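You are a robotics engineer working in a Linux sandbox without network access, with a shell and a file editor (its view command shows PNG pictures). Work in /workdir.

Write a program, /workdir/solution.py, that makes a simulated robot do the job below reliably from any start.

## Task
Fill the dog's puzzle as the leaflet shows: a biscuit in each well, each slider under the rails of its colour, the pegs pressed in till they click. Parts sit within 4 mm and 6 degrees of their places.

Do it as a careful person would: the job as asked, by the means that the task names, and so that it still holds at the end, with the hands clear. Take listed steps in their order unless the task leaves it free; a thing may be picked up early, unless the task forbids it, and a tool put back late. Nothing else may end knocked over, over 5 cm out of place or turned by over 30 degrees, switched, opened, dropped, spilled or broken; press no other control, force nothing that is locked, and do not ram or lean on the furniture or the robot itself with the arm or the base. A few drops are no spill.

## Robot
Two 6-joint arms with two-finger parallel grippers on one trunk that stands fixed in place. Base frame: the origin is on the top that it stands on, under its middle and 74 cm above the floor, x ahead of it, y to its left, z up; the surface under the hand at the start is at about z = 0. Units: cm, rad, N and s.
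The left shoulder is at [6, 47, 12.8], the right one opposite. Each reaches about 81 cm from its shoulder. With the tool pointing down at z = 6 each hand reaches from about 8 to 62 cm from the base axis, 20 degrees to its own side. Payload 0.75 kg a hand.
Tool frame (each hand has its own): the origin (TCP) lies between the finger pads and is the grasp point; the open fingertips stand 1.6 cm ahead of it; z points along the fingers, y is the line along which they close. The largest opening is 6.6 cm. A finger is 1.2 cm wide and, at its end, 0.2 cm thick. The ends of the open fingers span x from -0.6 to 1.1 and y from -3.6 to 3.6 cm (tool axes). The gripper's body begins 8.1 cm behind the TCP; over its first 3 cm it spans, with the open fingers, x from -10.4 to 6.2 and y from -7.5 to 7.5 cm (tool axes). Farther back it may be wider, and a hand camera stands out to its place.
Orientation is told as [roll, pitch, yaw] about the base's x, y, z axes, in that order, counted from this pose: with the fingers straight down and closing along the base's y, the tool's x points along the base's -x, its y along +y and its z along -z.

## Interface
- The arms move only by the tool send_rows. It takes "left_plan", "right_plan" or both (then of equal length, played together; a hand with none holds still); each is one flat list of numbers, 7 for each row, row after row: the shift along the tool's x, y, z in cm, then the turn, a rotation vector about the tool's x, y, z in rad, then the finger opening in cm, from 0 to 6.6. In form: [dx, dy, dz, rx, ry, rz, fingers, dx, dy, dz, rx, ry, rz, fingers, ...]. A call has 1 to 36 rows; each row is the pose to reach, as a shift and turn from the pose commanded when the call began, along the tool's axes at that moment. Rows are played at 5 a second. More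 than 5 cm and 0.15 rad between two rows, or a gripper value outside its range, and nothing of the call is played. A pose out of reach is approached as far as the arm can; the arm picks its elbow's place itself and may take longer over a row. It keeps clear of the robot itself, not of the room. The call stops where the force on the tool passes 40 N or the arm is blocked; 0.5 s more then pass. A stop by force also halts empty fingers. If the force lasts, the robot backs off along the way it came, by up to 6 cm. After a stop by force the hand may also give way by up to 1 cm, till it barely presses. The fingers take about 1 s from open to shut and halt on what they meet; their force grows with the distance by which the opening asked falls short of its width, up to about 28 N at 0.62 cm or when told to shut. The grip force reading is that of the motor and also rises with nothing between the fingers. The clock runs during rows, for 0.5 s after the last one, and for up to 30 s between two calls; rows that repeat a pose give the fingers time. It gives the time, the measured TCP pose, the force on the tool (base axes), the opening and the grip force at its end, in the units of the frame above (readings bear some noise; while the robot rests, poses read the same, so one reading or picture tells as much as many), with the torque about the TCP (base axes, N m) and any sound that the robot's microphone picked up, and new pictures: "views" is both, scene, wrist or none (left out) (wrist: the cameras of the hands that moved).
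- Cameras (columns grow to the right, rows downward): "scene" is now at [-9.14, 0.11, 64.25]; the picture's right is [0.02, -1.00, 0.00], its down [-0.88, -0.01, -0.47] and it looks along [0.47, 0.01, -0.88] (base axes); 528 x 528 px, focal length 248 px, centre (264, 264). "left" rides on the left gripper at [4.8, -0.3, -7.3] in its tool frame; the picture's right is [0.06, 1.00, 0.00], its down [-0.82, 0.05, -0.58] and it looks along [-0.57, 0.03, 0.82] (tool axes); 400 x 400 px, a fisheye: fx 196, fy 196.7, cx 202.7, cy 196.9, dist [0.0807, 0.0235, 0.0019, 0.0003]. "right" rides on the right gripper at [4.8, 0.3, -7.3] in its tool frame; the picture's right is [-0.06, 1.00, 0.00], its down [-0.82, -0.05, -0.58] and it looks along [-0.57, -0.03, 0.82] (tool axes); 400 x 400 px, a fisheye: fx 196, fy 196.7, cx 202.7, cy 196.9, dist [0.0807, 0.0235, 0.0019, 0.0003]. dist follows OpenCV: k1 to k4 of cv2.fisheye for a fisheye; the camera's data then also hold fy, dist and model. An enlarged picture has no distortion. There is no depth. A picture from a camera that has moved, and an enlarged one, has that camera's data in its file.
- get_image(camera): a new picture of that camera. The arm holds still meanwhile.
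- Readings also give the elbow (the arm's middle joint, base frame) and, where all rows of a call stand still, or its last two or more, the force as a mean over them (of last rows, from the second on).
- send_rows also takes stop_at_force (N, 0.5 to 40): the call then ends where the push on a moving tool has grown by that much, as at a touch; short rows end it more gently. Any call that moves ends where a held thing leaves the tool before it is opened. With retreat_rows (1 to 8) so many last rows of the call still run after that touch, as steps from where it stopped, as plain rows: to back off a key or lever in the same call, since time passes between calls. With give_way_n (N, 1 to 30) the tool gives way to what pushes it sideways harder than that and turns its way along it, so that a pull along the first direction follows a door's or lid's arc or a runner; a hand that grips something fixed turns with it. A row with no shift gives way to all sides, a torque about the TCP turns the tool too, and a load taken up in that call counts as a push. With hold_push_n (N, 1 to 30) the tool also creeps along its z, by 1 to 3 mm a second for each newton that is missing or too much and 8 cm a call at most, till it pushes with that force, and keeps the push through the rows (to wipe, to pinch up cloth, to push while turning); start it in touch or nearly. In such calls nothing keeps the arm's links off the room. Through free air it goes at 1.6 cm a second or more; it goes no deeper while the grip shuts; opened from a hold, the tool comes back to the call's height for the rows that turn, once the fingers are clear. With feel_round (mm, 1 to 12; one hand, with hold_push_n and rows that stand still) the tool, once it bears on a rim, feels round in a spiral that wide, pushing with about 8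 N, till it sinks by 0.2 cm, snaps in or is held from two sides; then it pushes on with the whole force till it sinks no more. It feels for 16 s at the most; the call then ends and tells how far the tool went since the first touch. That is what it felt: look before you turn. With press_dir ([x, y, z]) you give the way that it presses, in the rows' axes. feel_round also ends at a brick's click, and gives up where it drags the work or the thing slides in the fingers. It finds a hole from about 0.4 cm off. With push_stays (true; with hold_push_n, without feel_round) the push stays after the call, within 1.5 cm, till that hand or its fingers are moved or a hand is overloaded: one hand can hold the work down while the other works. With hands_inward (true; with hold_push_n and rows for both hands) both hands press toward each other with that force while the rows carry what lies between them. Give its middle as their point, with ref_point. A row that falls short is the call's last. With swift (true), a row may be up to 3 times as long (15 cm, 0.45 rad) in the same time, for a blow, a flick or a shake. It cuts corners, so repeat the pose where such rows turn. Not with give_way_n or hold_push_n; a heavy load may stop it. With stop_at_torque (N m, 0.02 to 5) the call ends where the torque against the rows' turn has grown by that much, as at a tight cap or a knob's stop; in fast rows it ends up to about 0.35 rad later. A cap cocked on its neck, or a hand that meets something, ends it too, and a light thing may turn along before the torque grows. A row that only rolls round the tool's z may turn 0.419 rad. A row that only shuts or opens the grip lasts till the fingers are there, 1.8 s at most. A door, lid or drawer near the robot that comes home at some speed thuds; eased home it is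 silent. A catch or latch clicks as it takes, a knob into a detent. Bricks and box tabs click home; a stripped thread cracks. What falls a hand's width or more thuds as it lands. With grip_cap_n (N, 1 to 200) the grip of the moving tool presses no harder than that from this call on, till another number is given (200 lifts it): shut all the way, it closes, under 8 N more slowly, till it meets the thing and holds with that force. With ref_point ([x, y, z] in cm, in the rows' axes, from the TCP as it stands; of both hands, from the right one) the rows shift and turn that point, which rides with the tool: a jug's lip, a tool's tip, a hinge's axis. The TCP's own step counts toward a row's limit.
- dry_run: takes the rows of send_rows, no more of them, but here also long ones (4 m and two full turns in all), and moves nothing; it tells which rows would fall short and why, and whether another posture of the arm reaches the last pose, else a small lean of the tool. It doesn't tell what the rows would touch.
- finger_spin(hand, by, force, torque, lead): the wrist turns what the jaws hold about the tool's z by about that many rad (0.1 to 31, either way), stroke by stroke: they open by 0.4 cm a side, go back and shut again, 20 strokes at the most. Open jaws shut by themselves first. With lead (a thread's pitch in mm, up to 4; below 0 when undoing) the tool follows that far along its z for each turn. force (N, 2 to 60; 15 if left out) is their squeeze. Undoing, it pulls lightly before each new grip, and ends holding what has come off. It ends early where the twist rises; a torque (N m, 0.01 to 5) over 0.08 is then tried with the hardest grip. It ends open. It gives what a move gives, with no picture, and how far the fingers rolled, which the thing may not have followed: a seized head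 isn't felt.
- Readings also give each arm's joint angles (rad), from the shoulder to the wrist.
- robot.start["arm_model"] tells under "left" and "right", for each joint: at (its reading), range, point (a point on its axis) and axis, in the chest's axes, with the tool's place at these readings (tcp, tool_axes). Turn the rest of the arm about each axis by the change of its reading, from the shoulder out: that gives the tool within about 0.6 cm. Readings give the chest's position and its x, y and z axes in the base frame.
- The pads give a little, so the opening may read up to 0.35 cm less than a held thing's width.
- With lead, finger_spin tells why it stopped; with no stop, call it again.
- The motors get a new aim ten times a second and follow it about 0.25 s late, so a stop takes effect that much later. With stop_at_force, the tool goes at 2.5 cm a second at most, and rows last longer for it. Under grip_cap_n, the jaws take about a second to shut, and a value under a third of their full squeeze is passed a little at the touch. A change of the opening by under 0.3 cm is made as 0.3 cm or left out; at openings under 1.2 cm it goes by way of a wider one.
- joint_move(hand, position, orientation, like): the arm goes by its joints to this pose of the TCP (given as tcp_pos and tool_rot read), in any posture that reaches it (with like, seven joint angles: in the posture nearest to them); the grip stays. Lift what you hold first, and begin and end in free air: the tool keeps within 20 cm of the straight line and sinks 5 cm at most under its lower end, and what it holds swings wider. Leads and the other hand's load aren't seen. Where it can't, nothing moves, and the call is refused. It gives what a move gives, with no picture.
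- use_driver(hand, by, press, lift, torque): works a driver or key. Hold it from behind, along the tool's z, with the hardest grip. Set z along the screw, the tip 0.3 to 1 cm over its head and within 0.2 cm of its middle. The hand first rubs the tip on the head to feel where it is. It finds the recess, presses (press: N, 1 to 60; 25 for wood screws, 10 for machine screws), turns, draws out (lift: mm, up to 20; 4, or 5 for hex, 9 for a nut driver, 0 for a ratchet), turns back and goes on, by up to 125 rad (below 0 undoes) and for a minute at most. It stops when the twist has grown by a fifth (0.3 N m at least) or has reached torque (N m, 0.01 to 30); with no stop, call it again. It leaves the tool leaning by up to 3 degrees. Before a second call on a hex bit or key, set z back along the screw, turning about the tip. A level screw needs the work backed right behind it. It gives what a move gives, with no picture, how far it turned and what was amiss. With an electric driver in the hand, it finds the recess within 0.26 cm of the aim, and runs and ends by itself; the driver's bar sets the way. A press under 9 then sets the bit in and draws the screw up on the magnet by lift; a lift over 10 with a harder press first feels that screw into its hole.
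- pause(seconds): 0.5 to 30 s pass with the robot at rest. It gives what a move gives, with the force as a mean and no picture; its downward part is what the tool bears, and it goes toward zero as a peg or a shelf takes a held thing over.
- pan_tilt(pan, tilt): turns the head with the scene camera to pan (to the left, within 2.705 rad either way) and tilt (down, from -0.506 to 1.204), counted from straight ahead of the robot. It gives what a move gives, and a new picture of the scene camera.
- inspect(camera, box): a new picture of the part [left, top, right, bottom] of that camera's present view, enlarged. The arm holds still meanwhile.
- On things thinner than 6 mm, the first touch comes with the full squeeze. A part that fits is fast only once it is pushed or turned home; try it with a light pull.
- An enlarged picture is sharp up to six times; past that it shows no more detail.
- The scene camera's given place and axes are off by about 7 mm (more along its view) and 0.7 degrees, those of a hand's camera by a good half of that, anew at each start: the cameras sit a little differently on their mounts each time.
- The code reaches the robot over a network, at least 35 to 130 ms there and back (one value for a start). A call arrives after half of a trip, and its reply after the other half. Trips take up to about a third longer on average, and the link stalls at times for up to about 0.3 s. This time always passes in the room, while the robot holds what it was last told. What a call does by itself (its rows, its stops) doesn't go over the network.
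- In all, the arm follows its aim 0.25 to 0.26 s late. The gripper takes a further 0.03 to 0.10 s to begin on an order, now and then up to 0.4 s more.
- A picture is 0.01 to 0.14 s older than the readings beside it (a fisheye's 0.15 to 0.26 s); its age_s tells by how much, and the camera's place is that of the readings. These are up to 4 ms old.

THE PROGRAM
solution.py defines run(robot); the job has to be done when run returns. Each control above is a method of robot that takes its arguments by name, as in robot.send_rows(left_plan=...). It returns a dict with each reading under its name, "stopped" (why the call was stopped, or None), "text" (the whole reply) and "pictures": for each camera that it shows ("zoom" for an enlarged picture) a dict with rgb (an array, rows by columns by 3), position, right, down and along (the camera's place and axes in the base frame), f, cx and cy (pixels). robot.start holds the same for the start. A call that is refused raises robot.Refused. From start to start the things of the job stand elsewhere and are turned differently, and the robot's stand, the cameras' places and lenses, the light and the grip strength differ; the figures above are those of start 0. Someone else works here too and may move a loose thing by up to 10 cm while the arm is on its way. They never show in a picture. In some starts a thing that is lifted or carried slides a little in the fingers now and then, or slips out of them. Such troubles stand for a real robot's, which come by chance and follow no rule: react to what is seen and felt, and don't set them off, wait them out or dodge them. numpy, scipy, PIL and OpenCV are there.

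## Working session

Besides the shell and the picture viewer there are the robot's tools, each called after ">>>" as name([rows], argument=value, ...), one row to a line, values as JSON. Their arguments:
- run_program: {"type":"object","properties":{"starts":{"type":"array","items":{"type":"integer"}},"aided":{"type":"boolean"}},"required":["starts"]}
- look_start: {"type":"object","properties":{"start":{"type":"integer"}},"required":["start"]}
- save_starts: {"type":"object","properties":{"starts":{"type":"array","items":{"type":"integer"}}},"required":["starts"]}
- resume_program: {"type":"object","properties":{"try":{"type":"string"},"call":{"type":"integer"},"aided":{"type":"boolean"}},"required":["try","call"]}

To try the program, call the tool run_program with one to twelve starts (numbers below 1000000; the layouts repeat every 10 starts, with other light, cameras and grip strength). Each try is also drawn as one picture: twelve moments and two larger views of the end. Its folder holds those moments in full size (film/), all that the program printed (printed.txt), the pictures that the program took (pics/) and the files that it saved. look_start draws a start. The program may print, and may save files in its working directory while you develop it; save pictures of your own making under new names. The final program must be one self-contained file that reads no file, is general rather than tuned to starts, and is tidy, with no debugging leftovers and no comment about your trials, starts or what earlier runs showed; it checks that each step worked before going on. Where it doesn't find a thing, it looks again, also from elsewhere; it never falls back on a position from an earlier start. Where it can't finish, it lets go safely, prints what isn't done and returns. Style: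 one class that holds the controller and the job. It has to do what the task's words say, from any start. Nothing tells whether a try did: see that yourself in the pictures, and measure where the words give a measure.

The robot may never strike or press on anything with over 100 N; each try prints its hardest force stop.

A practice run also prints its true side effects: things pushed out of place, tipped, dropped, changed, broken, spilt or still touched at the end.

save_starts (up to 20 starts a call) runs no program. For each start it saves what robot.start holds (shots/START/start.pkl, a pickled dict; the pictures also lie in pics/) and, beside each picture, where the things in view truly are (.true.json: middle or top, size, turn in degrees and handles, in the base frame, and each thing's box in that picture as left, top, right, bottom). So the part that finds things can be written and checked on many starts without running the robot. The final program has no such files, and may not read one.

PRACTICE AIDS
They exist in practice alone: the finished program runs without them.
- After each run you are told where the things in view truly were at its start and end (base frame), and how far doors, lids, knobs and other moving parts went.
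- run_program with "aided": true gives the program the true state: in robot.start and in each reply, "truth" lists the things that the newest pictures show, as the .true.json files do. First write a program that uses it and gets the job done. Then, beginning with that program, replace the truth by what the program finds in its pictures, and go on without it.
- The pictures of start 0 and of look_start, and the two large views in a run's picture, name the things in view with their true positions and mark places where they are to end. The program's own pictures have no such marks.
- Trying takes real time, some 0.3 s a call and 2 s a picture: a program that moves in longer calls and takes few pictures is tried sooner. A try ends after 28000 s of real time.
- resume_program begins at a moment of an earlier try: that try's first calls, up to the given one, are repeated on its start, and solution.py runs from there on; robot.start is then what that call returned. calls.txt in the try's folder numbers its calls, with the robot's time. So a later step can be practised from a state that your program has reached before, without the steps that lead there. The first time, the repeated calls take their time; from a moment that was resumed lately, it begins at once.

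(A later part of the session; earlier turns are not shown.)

```bash
cd /workdir && sed -n 1,430p dev/p5_job.py
```

```text
# ---------------------------------------------------------------- the controller and the job

STIFFNESS = np.array([200.0, 340.0, 280.0, 30.0, 105.0, 25.0])  # N m per rad
FRICTION_LAGS = np.array([[-3, -33, -11, -3, -4, -4], [3, -4, 0, 3, 3, 4]]) / 1000  # turning back, turning on
FINGERTIPS = (0.35, 0, 1.6)
CLEAR_HEIGHT = 7.2
ELBOW_RADIUS = 4.7
NEAREST_WALL = 54.5  # the left arm's foot reaches this far
ROUNDS = 20
TILTS = np.radians([0, 5, 10, 15, 20, 25, 30, 35, -10, -20, -30])
GRIPS = {  # the height on the part, its place between the fingers, its width, the fingers' play, their force
    "biscuit": dict(height=0.92, pad=(0.32, 0, 1.3), width=1.16, plays=(1.0, 0.45), force=6, firm=True),
    "slider": dict(height=1.9, pad=(0.3, 0, 0.9), width=2.2, plays=(2.0, 1.0), force=200, firm=True),
    "peg": dict(height=4.3, pad=(0.3, 0, 1.0), width=2.7, plays=(1.9, 1.0), force=200, firm=True),
}


class PuzzleFiller:
    """Finds the puzzle and its parts, and puts them together with both arms.

    A step that goes wrong raises RuntimeError; the job then frees the hands, looks anew and tries again.
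    """

    def __init__(self, robot):
        self.robot = robot
        self.arms = [
            SimpleNamespace(side=side, sign=sign, chain=chain_of(robot.start, side), opening=6.6, squeeze=200, load=None,
                            lags=FRICTION_LAGS.copy(), flaws=np.zeros(16), doubt=np.eye(16), rest=np.zeros(6),
                            seen_at=np.zeros(3), mount=None, gains=None, calibrated=False)
            for side, sign in (("left", 1), ("right", -1))]
        self.scene = robot.start["pictures"]["scene"]
        self.scene_camera = camera_pose(self.scene)
        self.board = self.view = None
        self.wall, self.stops = NEAREST_WALL, 0
        self.bays = [SimpleNamespace(x=side * CHANNEL_X, end=end, paint=None, presses=0, clicked=False) for side, end in BAYS]
        self.parts, self.trays, self.sockets, self.leaflets = [], [], [], []
        self.misses, self.grasps, self.sounds = [], [], []
        self.note(robot.start)
        for arm in self.arms:
            arm.aim = arm.read

    # ------------------------------------------------------------ moving

    def note(self, reply):
        """Takes over the readings of a reply."""
        self.reply = reply
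        self.sounds.append(reply.get("heard") or "")
        for arm in self.arms:
            arm.read = shift(*reply[arm.side + "_tcp_pos"])
            arm.read[:3, :3] = Rotation.from_euler("xyz", reply[arm.side + "_tool_rot"]).as_matrix() @ FINGERS_DOWN[:3, :3]
            arm.joints = reply[arm.side + "_joint angles"]
            angles = np.array(arm.joints)[JOINTS]
            exact = inverse(arm.chain, arm.read, angles)
            arm.angles = angles if exact is None else exact
            arm.width = reply[arm.side + "_opening"]

    def error(self, arm, angles):
        """How far the tool truly lies from its reading at these angles, as the hand's camera has shown."""
        away = norm(forward(arm.chain, angles)[0][:3, 3] - arm.seen_at)
        return error_terms(arm.chain, angles) @ arm.flaws + arm.rest * np.exp(-(away / 15) ** 2)

    def learn_error(self, arm, tool):
        """Updates the arm's flaws from a true pose of the tool (a Kalman step)."""
        terms, seen = error_terms(arm.chain, arm.angles), gap(tool, arm.read)
        noise = np.diag([0.12] * 3 + [0.008] * 3) ** 2
        gain = arm.doubt @ terms.T @ inv(terms @ arm.doubt @ terms.T + noise)
        arm.flaws = arm.flaws + gain @ (seen - terms @ arm.flaws)
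        arm.doubt = arm.doubt - gain @ terms @ arm.doubt + 0.0004 * np.eye(len(arm.flaws))
        arm.rest, arm.seen_at = seen - terms @ arm.flaws, arm.read[:3, 3]

    def tool(self, arm):
        return nudged(arm.read, self.error(arm, arm.angles))

    def angles_for(self, arm, pose, near=None):
        """The joint readings at which the tool truly has this pose, if it is in reach and clear of the wall."""
        angles = np.array([-arm.sign * self.outward(arm, pose[:3, 3]), 0.2, 1.7, 0, 1.2, 0]) if near is None else near
        for _ in range(2):
            angles = inverse(arm.chain, nudged(pose, -self.error(arm, angles)), angles)
            if angles is None:
                break
        else:
            inside = (angles > arm.chain.limits[:, 0] + 0.05) & (angles < arm.chain.limits[:, 1] - 0.05)
            if inside.all() and angles[2] > 0.35 and elbow_at(arm.chain, angles)[1] + ELBOW_RADIUS < self.wall:
                return angles
        raise RuntimeError(f"the {arm.side} arm can't reach {pose[:3, 3].round(1)}")

    def at_ease(self, arm, pose):
        """Whether the arm takes a pose with a well bent elbow, and well off the wall, the leaflet and its joints' ends."""
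        try:
            angles = self.angles_for(arm, pose)
        except RuntimeError:
            return False
        spare = np.abs(arm.chain.limits - angles[:, None]).min()
        leftmost = max(elbow_at(arm.chain, angles)[1] + ELBOW_RADIUS, apply(pose, HAND_BODY.corners)[:, 1].max())
        clear = all(room_between(thing([HAND_BODY], pose), leaflet) > 0.3 for leaflet in self.leaflets)
        return angles[2] > 0.85 and spare > 0.15 and leftmost < self.wall - 1 and clear

    def clears_body(self, arm, pose):
        """Whether the hand keeps clear of the robot itself in this pose, even if it strays toward the shoulder."""
        aim = shift(*0.5 * unit(arm.chain.points[0, :2] - pose[:2, 3])) @ nudged(pose, -self.error(arm, arm.angles))
        return "robot's body" not in self.robot.dry_run(**self.rows(arm, [shift(z=6) @ aim, aim]))["text"]

    def rows(self, arm, poses):
        return {arm.side + "_plan": np.ravel([[*gap(inv(arm.aim) @ pose, np.eye(4)), arm.opening] for pose in poses]).tolist()}

    def command(self, arm, pose):
        """Commands a pose near the present one outright, so that the pose from which rows count is known exactly."""
        arm.aim, turns = pose, Rotation.from_matrix((pose @ FINGERS_DOWN)[:3, :3]).as_euler("xyz")
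        self.note(self.robot.joint_move(hand=arm.side, position=pose[:3, 3].tolist(), orientation=turns.tolist(), like=arm.joints))

    def send(self, arm, poses, **options):
        """Plays one call's commanded poses. Notices if the load is gone, and returns what cut the call short."""
        self.note(self.robot.send_rows(**self.rows(arm, poses), grip_cap_n=arm.squeeze, **options))
        hitch = self.reply["stopped"] or next((text for key, text in self.reply.items() if "out of reach" in key), None)
        arm.aim = poses[-1]
        if hitch or options:
            self.command(arm, forward(arm.chain, arm.angles + arm.lags.mean(0) * lag_scale(arm.chain, arm.angles))[0])
        if arm.load and arm.width < 0.5 * min(arm.load.grip.width, 2):
            part, arm.load = arm.load, None
            self.parts = [other for other in self.parts if other is not part]
            raise RuntimeError(f"the {part.kind} slipped out of the fingers")
        return hitch

    def play(self, arm, aims, hold=1):
        """Sends the arm through these commanded poses."""
        path = []
        for start, end in zip([arm.aim, *aims], aims):
            path += between(start, end, 4.0, 0.14)
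        path += [path[-1]] * hold
        for first in range(0, len(path), 36):
            hitch = self.send(arm, path[first:first + 36])
            if hitch:
                self.stops += "force" in hitch or "blocked" in hitch
                raise RuntimeError(f"the {arm.side} arm was held up: {hitch}")

    def lag(self, arm):
        aimed = inverse(arm.chain, arm.aim, arm.angles)
        return np.zeros(6) if aimed is None else (aimed - arm.angles) / lag_scale(arm.chain, arm.angles)

    def drive(self, arm, path, touching=False):
        """Follows a path of joint angles, leading each joint by what its friction takes in that direction."""
        aims, angles, lag, way = [], arm.angles, np.clip(self.lag(arm), *arm.lags), np.zeros(6)
        for ahead in path:
            way = np.where(np.abs(ahead - angles) > 0.0007, np.sign(ahead - angles), way)
            lag = np.where(way == 0, lag, np.where(way > 0, arm.lags[1], arm.lags[0]))
            aims.append(forward(arm.chain, ahead + lag * lag_scale(arm.chain, ahead))[0])
            angles = ahead
        self.play(arm, aims)
        if not touching and self.reply[arm.side + "_wrist_force"][2] < 9:
            lag = self.lag(arm)
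            for row, moved in enumerate((way < 0, way > 0)):
                arm.lags[row, moved] += 0.6 * np.clip(lag - arm.lags[row], -0.02, 0.02)[moved]
            arm.lags = np.sort(np.clip(arm.lags, FRICTION_LAGS - 0.022, FRICTION_LAGS + 0.022), axis=0)

    def move(self, arm, *goals, stride=2.5, touching=False):
        """Takes the tool along straight lines through these true poses."""
        path, angles = [], arm.angles
        for start, end in zip([self.tool(arm), *goals], goals):
            for pose in between(start, end, stride, 0.12):
                angles = self.angles_for(arm, pose, angles)
                path.append(angles)
        self.drive(arm, path, touching)

    def settle(self, arm, goal, tolerance):
        """Trims the pose till the fingertips, or what they hold, are this near the goal sideways."""
        point = arm.load.pose[:3, 3] if arm.load else FINGERTIPS
        for attempt in range(7):
            tool = self.tool(arm)
            miss = gap(goal @ shift(*point), tool @ shift(*point))
            if miss[2] < -0.3 and self.reply[arm.side + "_wrist_force"][2] > 9:  # it has come to rest on something
                self.press(arm, 0)
                return miss
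            if attempt == 6 or (norm(miss[:2]) < tolerance and abs(miss[2]) < 0.2 and norm(miss[3:]) < 0.02):
                return miss
            jacobian = forward(arm.chain, arm.angles)[1]
            jacobian[:3] += np.cross(jacobian[3:].T, tool[:3, :3] @ point).T
            weights = 1 / np.array([0.02, 0.02, 0.08, 0.008, 0.008, 0.005])
            reluctance = np.diag(1 / np.array([0.006, 0.003, 0.006, 0.015, 0.015, 0.03]))
            if norm(miss[:3]) > 0.4:
                reluctance /= 10
            rows, wanted = np.r_[jacobian * weights[:, None], reluctance], np.r_[miss * weights, np.zeros(6)]
            self.drive(arm, [arm.angles + np.linalg.lstsq(rows, wanted, rcond=None)[0]])

    def press(self, arm, force):
        """Pushes straight down with about this force."""
        torques = forward(arm.chain, arm.angles)[1][2] * -force / 100
        ease = arm.lags.mean(0) * [1, 0, 1, 1, 1, 1]
        self.play(arm, between(arm.aim, forward(arm.chain, arm.angles + ease + torques / STIFFNESS)[0], 0.4, 0.1), hold=2)

    def lowest(self, arm, tool):
        """The height of the lowest point of the hand and its load, with the tool in this pose."""
        heights = [apply(tool, FINGERTIPS)[2], foot_of([HAND_BODY], tool)]
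        return min(heights + [foot_of(arm.load.shape, tool @ arm.load.pose)] if arm.load else heights)

    def raised(self, arm, tool):
        return shift(z=max(0.0, CLEAR_HEIGHT - self.lowest(arm, tool))) @ tool

    def travel(self, arm, goal):
        """Rises over everything on the table, swings across by the joints, and goes down to the goal."""
        start = self.angles_for(arm, self.raised(arm, self.tool(arm)), arm.angles)
        end = self.angles_for(arm, self.raised(arm, goal))
        swing = np.linspace(start, end, 2 + int(np.abs((end - start) * [1.6, 1.6, 1.6, 1, 1, 1]).max() / 0.1))
        poses = [nudged(forward(arm.chain, angles)[0], self.error(arm, angles)) for angles in swing]
        self.move(arm, *(self.raised(arm, pose) for pose in poses), goal, stride=3.5)

    def grip(self, arm, opening, squeeze=None):
        arm.opening, arm.squeeze = opening, squeeze or arm.squeeze
        self.play(arm, [arm.aim], hold=2)

    def outward(self, arm, place):
        """The direction from the shoulder to a place: the yaw in which the hand is at ease there."""
        return azimuth(place[:2] - arm.chain.points[0, :2])

    def easy_tilts(self, arm, place, yaw, height=9):
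        """The leans with which the hand is at ease at this height over a place, the handiest first."""
        return [tilt for tilt in TILTS if self.at_ease(arm, hand_pose((*place[:2], height), yaw, tilt))] or [0.6]

    def over(self, arm, place, height, swivel=0.0):
        """An easy pose of the tool at this height over a place."""
        yaw = self.outward(arm, place) + swivel
        return hand_pose((*place[:2], height), yaw, self.easy_tilts(arm, place, yaw, height)[0])

    def park(self, arm):
        """Takes the arm out of the scene camera's view, to a commanded pose that is known exactly."""
        home = hand_pose((30, 40 * arm.sign, 24), -0.28 * arm.sign)
        if norm(gap(arm.aim, home)) < 1e-6:
            return
        self.travel(arm, nudged(home, self.error(arm, self.angles_for(arm, home))))
        self.command(arm, home)

    # ------------------------------------------------------------ what is known of the table

    def on_board(self, place):
        return (np.abs(apply(inv(self.board.pose), (*place[:2], 0))[:2]) < HALF_BOARD).all()

    def level_at(self, place):
        """The height of the top at a place: the puzzle, a tray or the table."""
        if self.on_board(place):
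            return CHANNEL_FLOOR
        spot = tuple(map(float, place[:2]))
        return TRAY_TOP if any(cv2.pointPolygonTest(tray, spot, False) > 0 for tray in self.trays) else 0.0

    def room_for(self, item, but):
        """How far a thing would be from all that stands on the table, but for one part."""
        others = [other for other in self.parts + self.sockets
                  if other is not but and norm(other.pose[:3, 3] - item.pose[:3, 3]) < 20]
        return min(room_between(item, other) for other in [self.bare_board(), *others])

    def bare_board(self):
        return thing([body for body in self.board.shape if body.paint != BLACK], self.board.pose)

    def seat(self, bay, y, z, sign=1):
        """The pose of a part in a bay, this far from the middle and at this height, for the hand of this sign."""
        return self.board.pose @ flat(bay.x, bay.end * y, z, -sign * np.pi / 2)

    def misfit(self, part, bay):
        """How far a part lies from its place in a bay: along the channel, across it, upward, and in yaw."""
        pose = inv(self.seat(bay, *PLACES[part.kind])) @ part.pose
        return np.r_[pose[:3, 3], 0.0 if part.kind == "peg" else wrap(yaw_of(pose), np.pi)]

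    def is_home(self, part, bay):
        misfit = self.misfit(part, bay)
        square = abs(misfit[3]) < 0.08 and part.pose[2, 2] > 0.98
        return norm(misfit[:2]) < 0.33 and misfit[2] < 0.5 and square and (bay.clicked or part.kind != "peg")

    def in_channel(self, pose, bay):
        x, y, z = (inv(self.board.pose) @ pose)[:3, 3]
        return abs(x - bay.x) < 0.4 and y * bay.end > 0 and z < CHANNEL_FLOOR + 0.4 and pose[2, 2] > 0.996

    def misses_at(self, place):
        """How often the hand went to take a part at this place in vain."""
        return sum(norm((place - miss)[:2]) < 2.5 for miss in self.misses)

    def open_bays(self, kind):
        return [bay for bay in self.bays if not any(part.bay is bay and part.kind == kind for part in self.parts)]

    def bay_for(self, part):
        """The open bay in which a part lies already, else the first one that takes it."""
        bays = [bay for bay in self.open_bays(part.kind) if part.kind != "slider" or part.paint == bay.paint]
        return next((bay for bay in bays if norm(self.misfit(part, bay)[:2]) < 2), bays[0])

    # ------------------------------------------------------------ searching pictures

    def overview(self, ahead):
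        """A band across the table, this far ahead, pieced together from three enlarged scene pictures."""
        rows, columns = self.scene["rgb"].shape[:2]
        side = columns // 3
        middle = project(self.scene, apply(inv(self.scene_camera), (ahead, 0, 0)))[1]
        top = int(np.clip(middle - side / 2, 0, rows - side))
        tiles = [self.robot.inspect(camera="scene", box=[k * side, top, (k + 1) * side, top + side])["pictures"]["zoom"]
                 for k in range(3)]
        picture = dict(tiles[0], rgb=np.hstack([tile["rgb"] for tile in tiles]))
        return develop(picture, table_gains(picture))

    def rail_paints(self, picture, pose):
        """The paint of each bay's rails, with the puzzle in this pose."""
        paints = []
        for bay in self.bays:
            rails = [[(bay.x + x, bay.end * y, RAIL_TOP) for x in (-2.5, 2.5) for y in np.linspace(1.5, 5.5, 9)]]
            pixels = project(picture, apply(inv(self.scene_camera) @ pose, rails))
            paints.append(max(COLOURS, key=lambda paint: sample(picture["maps"][paint], pixels).sum()))
        return paints

    def find_board(self, picture):
        """Finds the puzzle and its rails' colours, if it can; its known size also corrects the camera's pose."""
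        camera, like = self.scene_camera, picture["maps"][[WOOD, *COLOURS]].sum(0)
        guesses = [best_match(picture, camera, like, pixel, SLAB, yaws(turn(z=-np.pi / 2), np.pi, 60), 0)[1]
                   for pixel in peaks(like, 181, 0.2)[:2]]
        guesses = [pose @ shift(x, y) for pose in guesses for x, y in ((0, 1), (0, -1), (1, 0), (-1, 0))]
        fits = []
        for pose in guesses + ([self.board.pose] if self.board else []):
            paints = self.rail_paints(picture, pose)
            seated = [thing(part.shape, inv(camera) @ pose @ inv(self.board.pose) @ part.pose) for part in self.parts if part.bay]
            found = fit(picture, camera, [0] * 6 if self.board else [0.7, 0.7, 1, 0.012, 0.012, 0.012],
                        [thing(board_shape(paints), pose)], [(2, 2, 0, 0, 0, 0.1)], seated, (16, 10, 5, 2.5))
            if len(set(paints)) == len(paints) and found.share[0] > 0.5:
                fits.append((found, paints))
        if fits:
            found, paints = max(fits, key=lambda pair: pair[0].share[0])
            self.scene_camera, self.board = found.camera, thing(board_shape(paints), found.poses[0])
            for bay, paint in zip(self.bays, paints):
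                bay.paint = paint
        return bool(fits)

    def find_wall(self, picture):
        """How far, at the least, the table reaches to the left, where a wall runs along it."""
        xs, ys = np.meshgrid(np.arange(22, 32), np.arange(NEAREST_WALL, 70, 0.25))
        pixels = project(picture, apply(inv(self.scene_camera), np.stack([xs, ys + 1.5, 0 * xs], -1)))
        table = sample(picture["maps"][[TABLE, BAKE, WOOD]].sum(0), pixels) * in_frame(picture, pixels)
        return ys[np.argmin(table.mean(1) > 0.4), 0]

    def find_leaflets(self, picture):
        """The standing leaflet, if the long white edge of its foot shows on the table."""
        poses = np.array([flat(x, y, 0, yaw) for x in np.arange(25, 55, 0.5) for y in range(-44, 45, 2)
                          for yaw in np.radians(range(-15, 16, 2))])
        edge = np.array([(x, y, 0, 1) for x in (-0.7, 0.7) for y in range(-20, 21, 2)])
        pixels = project(picture, (inv(self.scene_camera) @ poses @ edge.T)[:, :3].transpose(0, 2, 1))
        white = np.concatenate([sample(picture["maps"][WHITE], batch) for batch in np.array_split(pixels, 4)])
        contrast = np.diff(white.reshape(len(poses), 2, -1).mean(2))[:, 0]
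        return [thing(LEAFLET, poses[contrast.argmax()])] if contrast.max() > 0.45 else []

    def likeness(self, picture, camera, paint):
        """The map of a paint, with the rails and the seated parts that look like it toned down."""
        like, alike = (biscuit_map(picture), (BAKE, YELLOW)) if paint == BAKE else (picture["maps"][paint], (paint,))
        most = np.ones_like(like)
        for item in [self.board, *(part for part in self.parts if part.bay)]:
            for body in (body for body in item.shape if body.paint in alike):
                pixels = project(picture, apply(inv(camera) @ item.pose, body.corners))
                cv2.fillConvexPoly(most, cv2.convexHull(np.int32(pixels)), 0.25)
        return np.minimum(like, cv2.erode(most, np.ones((3, 3))))

    def on_table(self, picture, camera, place):
        """Whether a place lies within reach on the table, and not on the trunk, the leaflet or the floor."""
        if self.level_at(place) > 0:
            return True
        side = int(12 * picture["f"] / camera[2, 3])
        pixel = tuple(map(float, project(picture, apply(inv(camera), place))))
        shares = [cv2.getRectSubPix(layer, (side, side), pixel).mean() for layer in picture["maps"]]
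        bare = shares[TABLE] + shares[BAKE] + shares[TRAY] + shares[WOOD]
        clear = all(room_between(thing(SOCKET, shift(*place)), leaflet) > 0.6 for leaflet in self.leaflets)
        within = -8 < place[0] < 52 and abs(place[1]) < 52 and norm(place[:2]) > 7.5
        return within and clear and bare > 0.35 and shares[WHITE] < 0.35

    def missing(self, paint):
        return (1 if paint in COLOURS else len(self.bays)) - sum(part.paint == paint for part in self.parts)

    def find_parts(self, picture, camera, paint, least=0.33):
        """Adds the likeliest parts of one paint in a picture, as many as are missing, if they stand out well enough."""
        kind, shape, like = KINDS[paint], SHAPES[paint], self.likeness(picture, camera, paint)
        width = int((2.7 if kind == "slider" else 1.65) * picture["f"] / camera[2, 3]) | 1
        matches = []
        for pixel in peaks(like, width, 0.2)[:120]:
            if (camera[:3, :3] @ rays_of(picture, pixel))[2] > -0.45:
                continue
            place = ground_point(picture, camera, pixel, 2.0)
            if self.on_table(picture, camera, place):
                score, pose = best_match(picture, camera, like, pixel, shape, sum(ATTITUDES[kind], []), self.level_at(place))
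                matches.append((score * 0.8 ** self.misses_at(place), pose))
        for score, pose in sorted(matches, key=lambda match: -match[0]):
            part = new_part(paint, pose)
            apart = all(norm((centre_of(part) - centre_of(other))[:2]) > 1.9 for other in self.parts if other.paint == paint)
            if self.missing(paint) and score > least and apart:
                part.pose = fit(picture, camera, [0] * 6, [part], [(0.4, 0.4, 0, 0, 0, 0.15)], reaches=(4, 2.5)).poses[0]
                self.parts.append(part)

    def shows(self, picture, camera, part):
        """Whether a part shows in its place: by its outline or, a biscuit deep in its well, by its colour."""
        if part.kind == "biscuit":
            spots = apply(part.pose, [[(x, y, 1.3) for x in np.linspace(-1.5, 1.5, 13)] for y in np.linspace(-0.7, 0.7, 7)])
            part.sure = sample(biscuit_map(picture), project(picture, apply(inv(camera), spots))).mean() > 0.1
            return part.sure
        blinds = self.blinds(camera, [other for other in self.parts if other.bay and other is not part])
        found = fit(picture, camera, [0] * 6, [part], [(0.3, 0.3, 0, 0, 0, 0.03)], blinds, (6, 3, 2.5))
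        return found.share[0] > 0.4 and norm(gap(found.poses[0], part.pose)) < 0.35

    def survey(self):
        """Parks the arms, finds the puzzle and the loose parts anew, and checks the seated parts."""
        for arm in self.arms:
            self.park(arm)
        for ahead in (23, 33, 13):
            picture = self.overview(ahead)
            if self.find_board(picture):
                break
        else:
            raise RuntimeError("the puzzle isn't to be seen")
        camera, self.wall, self.leaflets = self.scene_camera, self.find_wall(picture), self.find_leaflets(picture)
        trays = patches(picture["maps"][TRAY], 12000)
        self.trays = [np.float32([ground_point(picture, camera, pixel, TRAY_TOP)[:2] for pixel in tray[:, 0]]) for tray in trays]
        rule_out_table(picture, [*trays, project(picture, apply(inv(camera) @ self.board.pose, SLAB[0].corners))])
        seated = [part for part in self.parts if part.bay]
        for part in seated:
            part.pose = self.seat(part.bay, *PLACES[part.kind])
        self.parts = [part for part in seated if part.sure or self.shows(picture, camera, part)]
        fallen = [new_part(BAKE, self.seat(bay, *PLACES["biscuit"])) for bay in self.open_bays("biscuit")]
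        self.parts += [part for part in fallen if self.shows(picture, camera, part)]
        for ahead in (None, 5, 40):
            if ahead and any(map(self.missing, KINDS)):
                picture = self.overview(ahead)
            for paint in filter(self.missing, KINDS):
                self.find_parts(picture, camera, paint)
        self.sockets = self.sockets or [thing(SOCKET, part.pose) for part in self.parts if part.kind == "peg"]

    def search(self, kind):
        """Looks for a missing part with the hands' cameras, from several places over the table."""
        for arm in self.arms:
            self.ready(arm)
            for x, y in ((2, 24), (14, 12), (16, 30), (30, 30), (32, 8)):
                self.travel(arm, self.over(arm, np.array([x, y * arm.sign]), 17))
```

```bash
cd /workdir && sed -n 430,870p dev/p5_job.py
```

```text
                self.travel(arm, self.over(arm, np.array([x, y * arm.sign]), 17))
                self.look(arm)
                for paint in (paint for paint in KINDS if KINDS[paint] == kind and self.missing(paint)):
                    self.find_parts(self.view.picture, self.view.camera, paint, least=0.42)
                if self.loose(kind):
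                    return
        self.misses = []
        raise LookupError(f"no loose {kind} is to be seen")

    def loose(self, kind):
        return [part for part in self.parts if part.kind == kind and not part.bay]

    # ------------------------------------------------------------ measuring with the hands' cameras

    def photo(self, arm):
        return self.robot.get_image(camera=arm.side)["pictures"][arm.side]

    def find_mount(self, arm):
        """Measures where the camera sits on the hand, from the outline of the open fingers."""
        self.grip(arm, 6.6)
        for x, y in ((30, 40), (8, 22), (36, 14)):
            self.travel(arm, self.over(arm, np.array([x, y * arm.sign]), 20))
            picture = self.photo(arm)
            arm.gains = table_gains(picture)
            tool = inv(camera_pose(picture)) @ arm.read
            found = fit(develop(picture, arm.gains), np.eye(4), [0] * 6, [thing(finger_shape(6.6), tool)],
                        [[0.4] * 3 + [0.007] * 3], [thing(palm_shape(6.6), tool)], (20, 12, 6, 3, 3))
            if found.share[0] > 0.6:
                return inv(found.poses[0])
        raise RuntimeError(f"the {arm.side} camera doesn't show the fingers")

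    def ready(self, arm):
        """Parks the other arm; learns this one's camera and flaws from two views of the puzzle, if they are unknown."""
        for other in self.arms:
            if other is not arm:
                self.park(other)
        if not arm.calibrated:
            arm.mount = self.find_mount(arm)
            arm.flaws, arm.doubt, arm.rest = np.zeros(16), np.eye(16), np.zeros(6)
            for y, z, tilt in ((14, 16, 0.1), (6, 10, 0.3)):
                place = apply(self.board.pose, (0, y * arm.sign, z))
                self.travel(arm, hand_pose(place, self.heading(arm), tilt))
                if not self.look(arm):
                    raise RuntimeError(f"the {arm.side} camera doesn't show the puzzle")
            arm.calibrated = True

    def look(self, arm, target=None):
        """Measures the tool's true pose from the things in view, then the poses of its load and of the target.

        Returns whether the puzzle shows where it should.
        """
        picture = develop(self.photo(arm), arm.gains)
        to_tool, camera = inv(arm.mount), self.tool(arm) @ arm.mount
        parts = [part for part in self.parts if part is not arm.load and part is not target
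                 and norm(part.pose[:3, 3] - camera[:3, 3]) < 26]
        riders = [thing(finger_shape(arm.width - 0.1) + palm_shape(arm.width - 0.1), to_tool)]
        if arm.load:
            self.view = SimpleNamespace(picture=picture, camera=arm.mount, blinds=riders + self.blinds(camera, parts))
            if arm.load.grip.firm:
                self.measure_load(arm.load)
            riders.append(thing(arm.load.shape, to_tool @ arm.load.pose))
        terms = error_terms(arm.chain, arm.angles)
        slack = np.sqrt(np.diag(terms @ arm.doubt @ terms.T)) + ([0.2] * 3 + [0.008] * 3)
        if slack[3:].max() > 0.03:
            camera = aim(picture, camera, [self.board, *parts], riders, 0.15)
        screens = riders + ([thing(target.shape, inv(camera) @ target.pose)] if target else [])
        slacks = [(0.05, 0.05, 0.02, 0, 0, 0.005)] + [(0.15, 0.15, 0.05, 0, 0, 0.02)] * len(parts)
        found = fit(picture, camera, slack, [self.board, *parts], slacks, screens, (12, 6, 3, 2.5))
        self.last_look = picture, found, [self.board, *parts], riders
        agreed = found.share @ found.expected > 0.45 * found.expected.sum() > 10
        if agreed:
            self.learn_error(arm, found.camera @ to_tool)
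            for item, pose, share in zip([self.board, *parts], found.poses, found.share):
                item.pose = pose if share > 0.4 else item.pose
        camera = self.tool(arm) @ arm.mount
        self.view = SimpleNamespace(picture=picture, camera=camera, blinds=riders + self.blinds(camera, parts))
        if target:
            self.measure_target(target)
        return agreed and found.share[0] > 0.45

    def check(self, arm, part):
        """Measures a part, held or not, against the puzzle."""
        if not self.look(arm, None if part is arm.load else part) or part.share < 0.4:
            raise RuntimeError(f"the {part.kind} or the puzzle isn't where it should be")

    def blinds(self, camera, parts):
        """What may hide a part, posed in the camera's axes."""
        return [thing(item.shape, inv(camera) @ item.pose) for item in (self.bare_board(), *parts)]

    def measure(self, part, likely, unlikely=None):
        """Fits a part to the last view, and keeps the fit if it is any good. Tells whether the unlikely case holds.

        A case is a list of guesses and their slack; the unlikely one counts only if it fits clearly better.
        """
        def best_fit(guesses, slack):
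            fits = [fit(view.picture, view.camera, [0] * 6, [thing(part.shape, guess)], [slack], view.blinds, (12, 6, 3, 2.5))
                    for guess in guesses]
            for found in fits:
                if free and part.kind != "peg" and room_between(thing(part.shape, found.poses[0]), self.bare_board()) < -0.45:
                    found.share[0] = 0  # it can't lie inside the wood
            return max(fits, key=lambda found: found.expected[0] * (found.share[0] - 0.35))

        view, free = self.view, all(arm.load is not part for arm in self.arms)
        best = first = best_fit(*likely)
        if unlikely and first.share[0] < 0.85:
            best = max(first, best_fit(*unlikely), key=lambda found: found.share[0] + 0.12 * (found is first))
        part.share = best.share[0]
        if part.share > 0.35:
            part.pose = best.poses[0]
        return best is not first

    def measure_load(self, part):
        """Measures how a part sits in the fingers, where it may have slid and turned about the grip."""
        about_grip = np.eye(6)
        about_grip[:3, 3:] = np.cross(part.taken[:3, 2] * part.grip.height, np.eye(3)).T
        if self.measure(part, ([part.taken], about_grip * (0.3, 0.02, 0.3, 0.02, 0.03, 0.1)),
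                        ([part.taken], about_grip * (0.4, 0.03, 0.4, 0.08, 0.2, 0.15))):
            part.taken = part.pose

    def measure_target(self, part):
        """Measures a part that lies free. Near its bay, the few ways in which it can lie in that are the likely ones."""
        bay = self.bay_for(part)
        along, across, above, _ = self.misfit(part, bay)
        seat, anyhow = self.seat(bay, *PLACES[part.kind]), ([part.pose], (0.6, 0.6, 0.3, 0.04, 0.04, 0.15))
        if is_toppled(part) or abs(across) > 1.5 or not -1.5 < -along * bay.end < (10 if part.kind == "slider" else 1.5):
            self.measure(part, anyhow)
        elif part.kind == "slider":
            lane = block_diag(seat[:3, :3], np.eye(3)) * (0.6, 0.06, 0, 0, 0, 0.012)
            self.measure(part, ([seat @ shift(x=along)], lane), anyhow)
        elif part.kind == "peg":
            self.measure(part, ([seat, seat @ shift(z=1)], (0.05, 0.05, 0.6, 0.03, 0.03, 0)), anyhow)
        else:
            self.measure(part, ([seat, seat @ shift(along, across)], (0.4, 0.4, 0, 0, 0, 0.15)), anyhow)

    def locate(self, arm, part):
        """Measures from above how a loose part lies; if not as thought, every way that it can rest is tried."""
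        arm.opening, place = 6.6, centre_of(part)
        again = self.misses_at(place) % 3
        self.misses.append(place)
        self.travel(arm, self.over(arm, place, 10 + 2 * again, (0, 0.5, -0.5)[again]))
        self.look(arm, part)
        if part.share < (0.6 if self.in_channel(part.pose, self.bay_for(part)) else 0.75):
            picture, camera = self.view.picture, self.view.camera
            like = self.likeness(picture, camera, part.paint)
            pixel = project(picture, apply(inv(camera), place))
            spots = sorted(peaks(like, 31, 0.2), key=lambda spot: norm(spot - pixel))[:1]
            guesses = [best_match(picture, camera, like, spot, part.shape, attitudes, level)[1]
                       for spot in [pixel.round().astype(int), *spots] if norm(spot - pixel) < 45
                       for attitudes in ATTITUDES[part.kind] for level in (0.4, 2.0, 3.2)]
            self.measure(part, ([part.pose, *guesses], (0.6, 0.6, 0.6, 0.2, 0.2, 0.2)))
        if part.share < (0.5 if self.on_board(place) else 0.4):
            raise RuntimeError(f"the {part.kind} isn't where it was seen")

    # ------------------------------------------------------------ handling parts

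    def heading(self, arm):
        """The yaw in which this hand works along the puzzle's channels."""
        return yaw_of(self.board.pose) - arm.sign * np.pi / 2

    def ways_to_take(self, arm, part, bay):
        """The hand's yaws, tilts and skews on a part, each with whether it can then go straight to its bay, and its bother."""
        if is_toppled(part) and part.kind != "biscuit":
            return [(azimuth(part.pose[:3, 2]), tilt, 0, False, 2 * abs(tilt + 0.35)) for tilt in (-0.35, -0.25, -0.45)]
        farthest = self.seat(bay, ENTRY_Y if part.kind == "slider" else PLACES[part.kind][0], 0)[:3, 3]
        easy = self.easy_tilts(arm, farthest, self.heading(arm))
        headings, skews = azimuth(part.pose[:3, 0]) + np.array([0, np.pi]), (0, 0.2, -0.2, 0.4, -0.4, 0.6, -0.6)
        if part.kind == "peg":
            headings, skews = self.outward(arm, part.pose[:3, 3]) + np.array([0, 0.5, -0.5, 1, -1, 1.57]), [0]
        sliding = part.kind == "slider" and self.in_channel(part.pose, bay)
        ways = []
        for yaw, tilt, skew in product(headings, {*easy, *TILTS[[0, 4, 9]]}, skews):
            direct = tilt in easy and not is_toppled(part) and (skew == 0 or part.kind == "biscuit")  # the fingers square a biscuit
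            if direct or not sliding:
                ways.append((yaw, tilt, skew, direct, 2 * abs(skew) + (2 * abs(tilt - easy[0]) if direct else 2 + abs(tilt))))
        return ways

    def plan_grasp(self, arm, part, bay):
        """The handiest grip that keeps clear of the part's neighbours; its hold is the tool's pose in the part's frame."""
        grip = SimpleNamespace(**GRIPS[part.kind])
        if is_toppled(part) and part.kind == "slider":
            grip.height, grip.width = 0.3, 5.96 if abs(part.pose[2, 0]) < abs(part.pose[2, 1]) else 4.58
        point = apply(part.pose, (0, 0, grip.height))
        if self.on_board(point) and point[2] < CHANNEL_FLOOR:  # in a well, where it may lie askew on the rim
            point[2] = max(point[2], WELL_FLOOR + 1.15) + 0.6 * (self.misses_at(point) % 2 == 0)
        options = []
        for (yaw, tilt, skew, direct, bother), roll in product(self.ways_to_take(arm, part, bay), (0, 0.17, -0.17, 0.35, -0.35)):
            tool = hand_pose(point, yaw + skew, tilt) @ turn(x=roll) @ shift(*-np.array(grip.pad))
            bother += 0.3 * abs(wrap(yaw - self.outward(arm, point))) + 7 * abs(roll)
            bother += 0.4 * sum(norm(gap(tool, tried) * [1, 1, 1, 7, 7, 7]) < 0.8 for tried in self.grasps)
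            options.append((bother, tool, skew, direct))
        least = np.inf
        for bother, tool, skew, direct in sorted(options, key=lambda option: option[0]):
            if bother < least and self.at_ease(arm, tool) and self.at_ease(arm, shift(z=6) @ tool):
                openings = np.minimum(grip.width + np.array(grip.plays) + 3 * abs(skew), 6.6)
                rooms = np.array([self.room_for(thing(finger_shape(opening) + [HAND_BODY], tool), part) for opening in openings])
                costs = bother + np.array([0, 0.2]) + 8 * np.maximum(0.25 - rooms, 0)
                if costs.min() < least and self.clears_body(arm, tool):
                    least, grip.opening = costs.min(), openings[costs.argmin()]
                    grip.hold, grip.direct = inv(part.pose) @ tool, direct
        if least == np.inf:
            raise RuntimeError(f"the {arm.side} arm can't take the {part.kind} as it lies")
        return grip

    def pick(self, arm, part, grip):
        """Brings the fingers round a part, correcting by the camera, and shuts them."""
        arm.opening = grip.opening
        self.grasps.append(part.pose @ grip.hold)
        self.travel(arm, shift(z=2) @ part.pose @ grip.hold)
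        self.look(arm, part)
        if part.share < 0.35:
            raise RuntimeError(f"the {part.kind} isn't where it was")
        grasp = part.pose @ grip.hold
        self.settle(arm, shift(z=1.7) @ grasp, 0.18)
        self.move(arm, grasp, stride=0.8)
        self.settle(arm, grasp, 0.15)
        self.take(arm, part, grip)

    def take(self, arm, part, grip):
        """Shuts the fingers on a part between them, which squares and centres it."""
        self.grip(arm, 0.0, grip.force)
        if not -0.5 < arm.width - grip.width < 0.3:
            raise RuntimeError(f"the fingers didn't get the {part.kind}")
        pose = inv(self.tool(arm)) @ part.pose
        spin = azimuth(pose[1, :2]) - np.pi / 2
        pose = pose @ turn(z=spin if part.kind == "peg" else np.pi * round(spin / np.pi))
        across = pose[:3, np.abs(pose[1, :3]).argmax()]
        point = apply(pose, (0, 0, grip.height))
        squared = shift(point[0], 0, point[2]) @ turn(*np.cross(across * np.sign(across[1]), (0, 1, 0))) @ shift(*-point)
        arm.load, part.grip = part, grip
        part.pose = part.taken = squared @ pose

    def lift(self, arm):
        """Lifts the load off its support; if the puzzle comes along, it is set back and let go."""
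        start, caught = self.tool(arm), self.on_board(self.load_pose(arm)[:3, 3])
        self.move(arm, shift(z=1.6) @ start, stride=0.5, touching=True)
        if caught and self.tool(arm)[2, 3] < start[2, 3] + 0.95:
            self.move(arm, start, stride=0.5, touching=True)
            self.let_go(arm)
            raise RuntimeError("a part is caught in the puzzle")

    def load_pose(self, arm):
        return self.tool(arm) @ arm.load.pose

    def holding(self, arm, bay, y, z):
        """The tool's pose that has its load in a bay, this far from the middle and at this height."""
        return self.seat(bay, y, z, arm.sign) @ inv(arm.load.pose)

    def release(self, arm):
        part = arm.load
        part.pose, arm.load = self.load_pose(arm), None
        self.grip(arm, min(part.grip.width + part.grip.plays[1], 6.6))

    def let_go(self, arm):
        """Opens the fingers a little and draws them back."""
        self.release(arm)
        self.move(arm, self.tool(arm) @ shift(z=-4.5), stride=0.8)

    def put_down(self, arm):
        """Sets the load on a free spot of the table, upright or so nearly that it falls upright."""
        part = arm.load
        tool = self.raised(arm, self.tool(arm))
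        self.travel(arm, self.over(arm, tool[:3, 3], tool[2, 3] + 3))
        self.look(arm)
        up = part.pose[:3, 2]
        lean = np.clip(np.arctan2(-up[0], -up[2]), -0.4, 1.2 if part.kind == "peg" else 0.85)
        attitude = hand_pose((0, 0, 0), -0.3 * arm.sign, lean)
        if abs(up[1]) > 0.7:
            attitude = turn(y=-0.75) @ hand_pose((0, 0, 0), -arm.sign * np.pi / 2)
        attitude = shift(z=-foot_of(part.shape, attitude @ part.pose)) @ attitude
        goals = [shift(x, y * arm.sign) @ attitude for x in (8, 4, 0) for y in (22, 17, 27) if not self.level_at((x + 5, y * arm.sign))]
        goal = max(goals, key=lambda goal: min(3.0 if self.at_ease(arm, shift(z=8) @ goal) and self.clears_body(arm, goal) else -9,
                                               self.room_for(thing(part.shape, goal @ part.pose), part),
                                               self.room_for(thing([HAND_BODY], goal), part)))
        self.travel(arm, shift(z=2) @ goal)
        self.look(arm)
        self.settle(arm, shift(z=1) @ goal, 0.5)
        self.move(arm, shift(z=-0.2) @ goal, stride=0.4, touching=True)
        self.let_go(arm)

    def line_up(self, arm, bay, y, z):
        """Carries the load to this height over its place, and corrects till the camera shows it there."""
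        self.travel(arm, self.raised(arm, self.holding(arm, bay, y, z)))
        for _ in range(5):
            self.check(arm, arm.load)
            goal = self.holding(arm, bay, y, z)
            miss = gap(goal @ arm.load.pose, self.load_pose(arm))
            near = norm(miss[:2]) < 0.25 and abs(miss[2]) < 0.4 and norm(miss[3:]) < 0.06
            if not near:
                self.move(arm, goal, stride=0.8)
            self.settle(arm, goal, 0.08 if near else 0.15)
            if near:
                return

    def insert(self, arm, bay, y, rim):
        """Lowers the load into the opening in a rim of this height, feeling round if it bears on that rim."""
        for _ in range(3):
            self.line_up(arm, bay, y, rim + 0.6)
            self.move(arm, self.holding(arm, bay, y, rim - 0.55), stride=0.3, touching=True)
            if self.load_pose(arm)[2, 3] > rim - 0.35:
                self.press(arm, 6)
            if self.load_pose(arm)[2, 3] > rim - 0.35:
                self.send(arm, [arm.aim] * 3, hold_push_n=8, feel_round=4, press_dir=(-arm.aim[2, :3]).tolist())
            if self.load_pose(arm)[2, 3] < rim - 0.35:
                return
            self.lift(arm)
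        raise RuntimeError(f"the {arm.load.kind} doesn't go in")

    # ------------------------------------------------------------ the job

    def place_biscuit(self, arm, bay):
        """Lowers the biscuit into the well in even steps, each of which makes up for the last one's miss."""
        self.lift(arm)
        self.line_up(arm, bay, WELL_Y, WELL_FLOOR + 4)
        for above in (3.1, 2.2, 1.3, 0.5):
            self.move(arm, self.holding(arm, bay, WELL_Y, WELL_FLOOR + above), stride=0.5)

    def place_slider(self, arm, bay):
        """Lays the slider into the channel, unless it lies there already, and slides it under the rails to the stop."""
        def distance():
            return bay.end * (inv(self.board.pose) @ self.load_pose(arm))[1, 3]

        part = arm.load
        if not self.in_channel(self.load_pose(arm), bay):
            self.lift(arm)
            self.insert(arm, bay, ENTRY_Y, RIDGE_TOP)
        self.press(arm, 0)
        self.release(arm)  # so that it comes to lie flat
        self.check(arm, part)
        if not self.in_channel(part.pose, bay):
            raise RuntimeError("the slider doesn't lie in its channel")
        self.take(arm, part, SimpleNamespace(**{**GRIPS["slider"], "force": 10, "firm": False}))
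        steady = self.tool(arm)
        for y in (8.5, 6.0, WELL_Y - 0.4):
            start, before = arm.read[:3, 3], distance()
            if y < before - 0.5 or y < WELL_Y:
                place = self.seat(bay, y, CHANNEL_FLOOR - 0.12)[:3, 3]
                self.move(arm, shift(*(place - (steady @ part.pose)[:3, 3])) @ steady, stride=0.5, touching=True)
                if y > WELL_Y and not (self.look(arm) and norm(arm.read[:3, 3] - start) < before - distance() + 0.5):
                    raise RuntimeError("the slider jams")

    def place_peg(self, arm, bay):
        """Sets the peg into its hole, unless it stands there already, and presses ever harder till it clicks."""
        self.sounds = []
        offset = (inv(self.seat(bay, HOLE_Y, CHANNEL_FLOOR)) @ self.load_pose(arm))[:3, 3]
        if not (norm(offset[:2]) < 0.5 and offset[2] < -0.4):
            self.lift(arm)
            self.insert(arm, bay, HOLE_Y, CHANNEL_FLOOR)
        for force in (8, 14, 19, 24, 28, 32, 35):
            self.press(arm, force)
            if bay.clicked or any("snap" in sound or "click" in sound for sound in self.sounds):
                bay.clicked = True
                break
        else:
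            bay.presses += 1
            bay.clicked = bay.presses > 1  # a peg that twice stands the full force is home
        self.press(arm, 0)

    def advance(self, kind):
        """Brings the nearest loose part of this kind to its place with the arm on its side, or to where that is easier."""
        if not self.loose(kind):
            self.search(kind)
        part = min(self.loose(kind), key=lambda part: norm(centre_of(part) - self.board.pose[:3, 3]))
        arm = self.arms[0 if centre_of(part)[1] > 0 else 1]
        self.ready(arm)
        for _ in range(3):
            self.locate(arm, part)
            bay = self.bay_for(part)
            if self.is_home(part, bay):
                part.bay, part.sure = bay, True
                return
            grip = self.plan_grasp(arm, part, bay)
            self.pick(arm, part, grip)
            self.misses.pop()
            if grip.direct:
                return self.place(arm, part, bay)
            self.lift(arm)
            self.put_down(arm)
        raise RuntimeError(f"the {kind} can't be taken the right way round")

    def place(self, arm, part, bay):
        """Puts the load into its bay, draws the hand back and checks how it sits."""
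        {"biscuit": self.place_biscuit, "slider": self.place_slider, "peg": self.place_peg}[part.kind](arm, bay)
        self.let_go(arm)
        if part.kind == "biscuit":
            part.pose = self.seat(bay, *PLACES[part.kind])
        self.check(arm, part)
        if not self.is_home(part, bay):
            raise RuntimeError(f"the {part.kind} doesn't sit right")
        part.bay = bay

    def free_hands(self):
        """Lets go of any load: where it is if it rests there, else on a free spot of the table."""
        for arm in self.arms:
            if arm.load and self.lowest(arm, self.tool(arm)) > RIDGE_TOP:
                self.put_down(arm)
            elif arm.load:
                self.let_go(arm)
            elif arm.opening == 0:
                self.grip(arm, min(arm.width + 0.5, 6.6))

    def work(self):
        """Looks the table over, and does the first of the leaflet's steps that isn't done. Tells if there was one."""
        self.free_hands()
        self.survey()
        for kind in PLACES:
            if self.open_bays(kind):
                while self.open_bays(kind):
                    self.advance(kind)
                return True
        return False

    def run(self):
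        troubles = (RuntimeError, LookupError, ValueError, cv2.error, self.robot.Refused)
        searches = 0
        for _ in range(ROUNDS):
            try:
                if not self.work():
                    print("The puzzle is filled.")
                    return
            except troubles as trouble:
                print("Trouble:", trouble)
                searches += isinstance(trouble, LookupError)
                if searches == 2 or self.stops == 4:
                    break
        for kind in PLACES:
            print(f"Not done: {len(self.open_bays(kind))} of the {kind}s.")
        try:
            self.free_hands()
            for arm in self.arms:
                self.park(arm)
        except troubles as trouble:
            print("The hands aren't clear:", trouble)


def run(robot):
    PuzzleFiller(robot).run()
```

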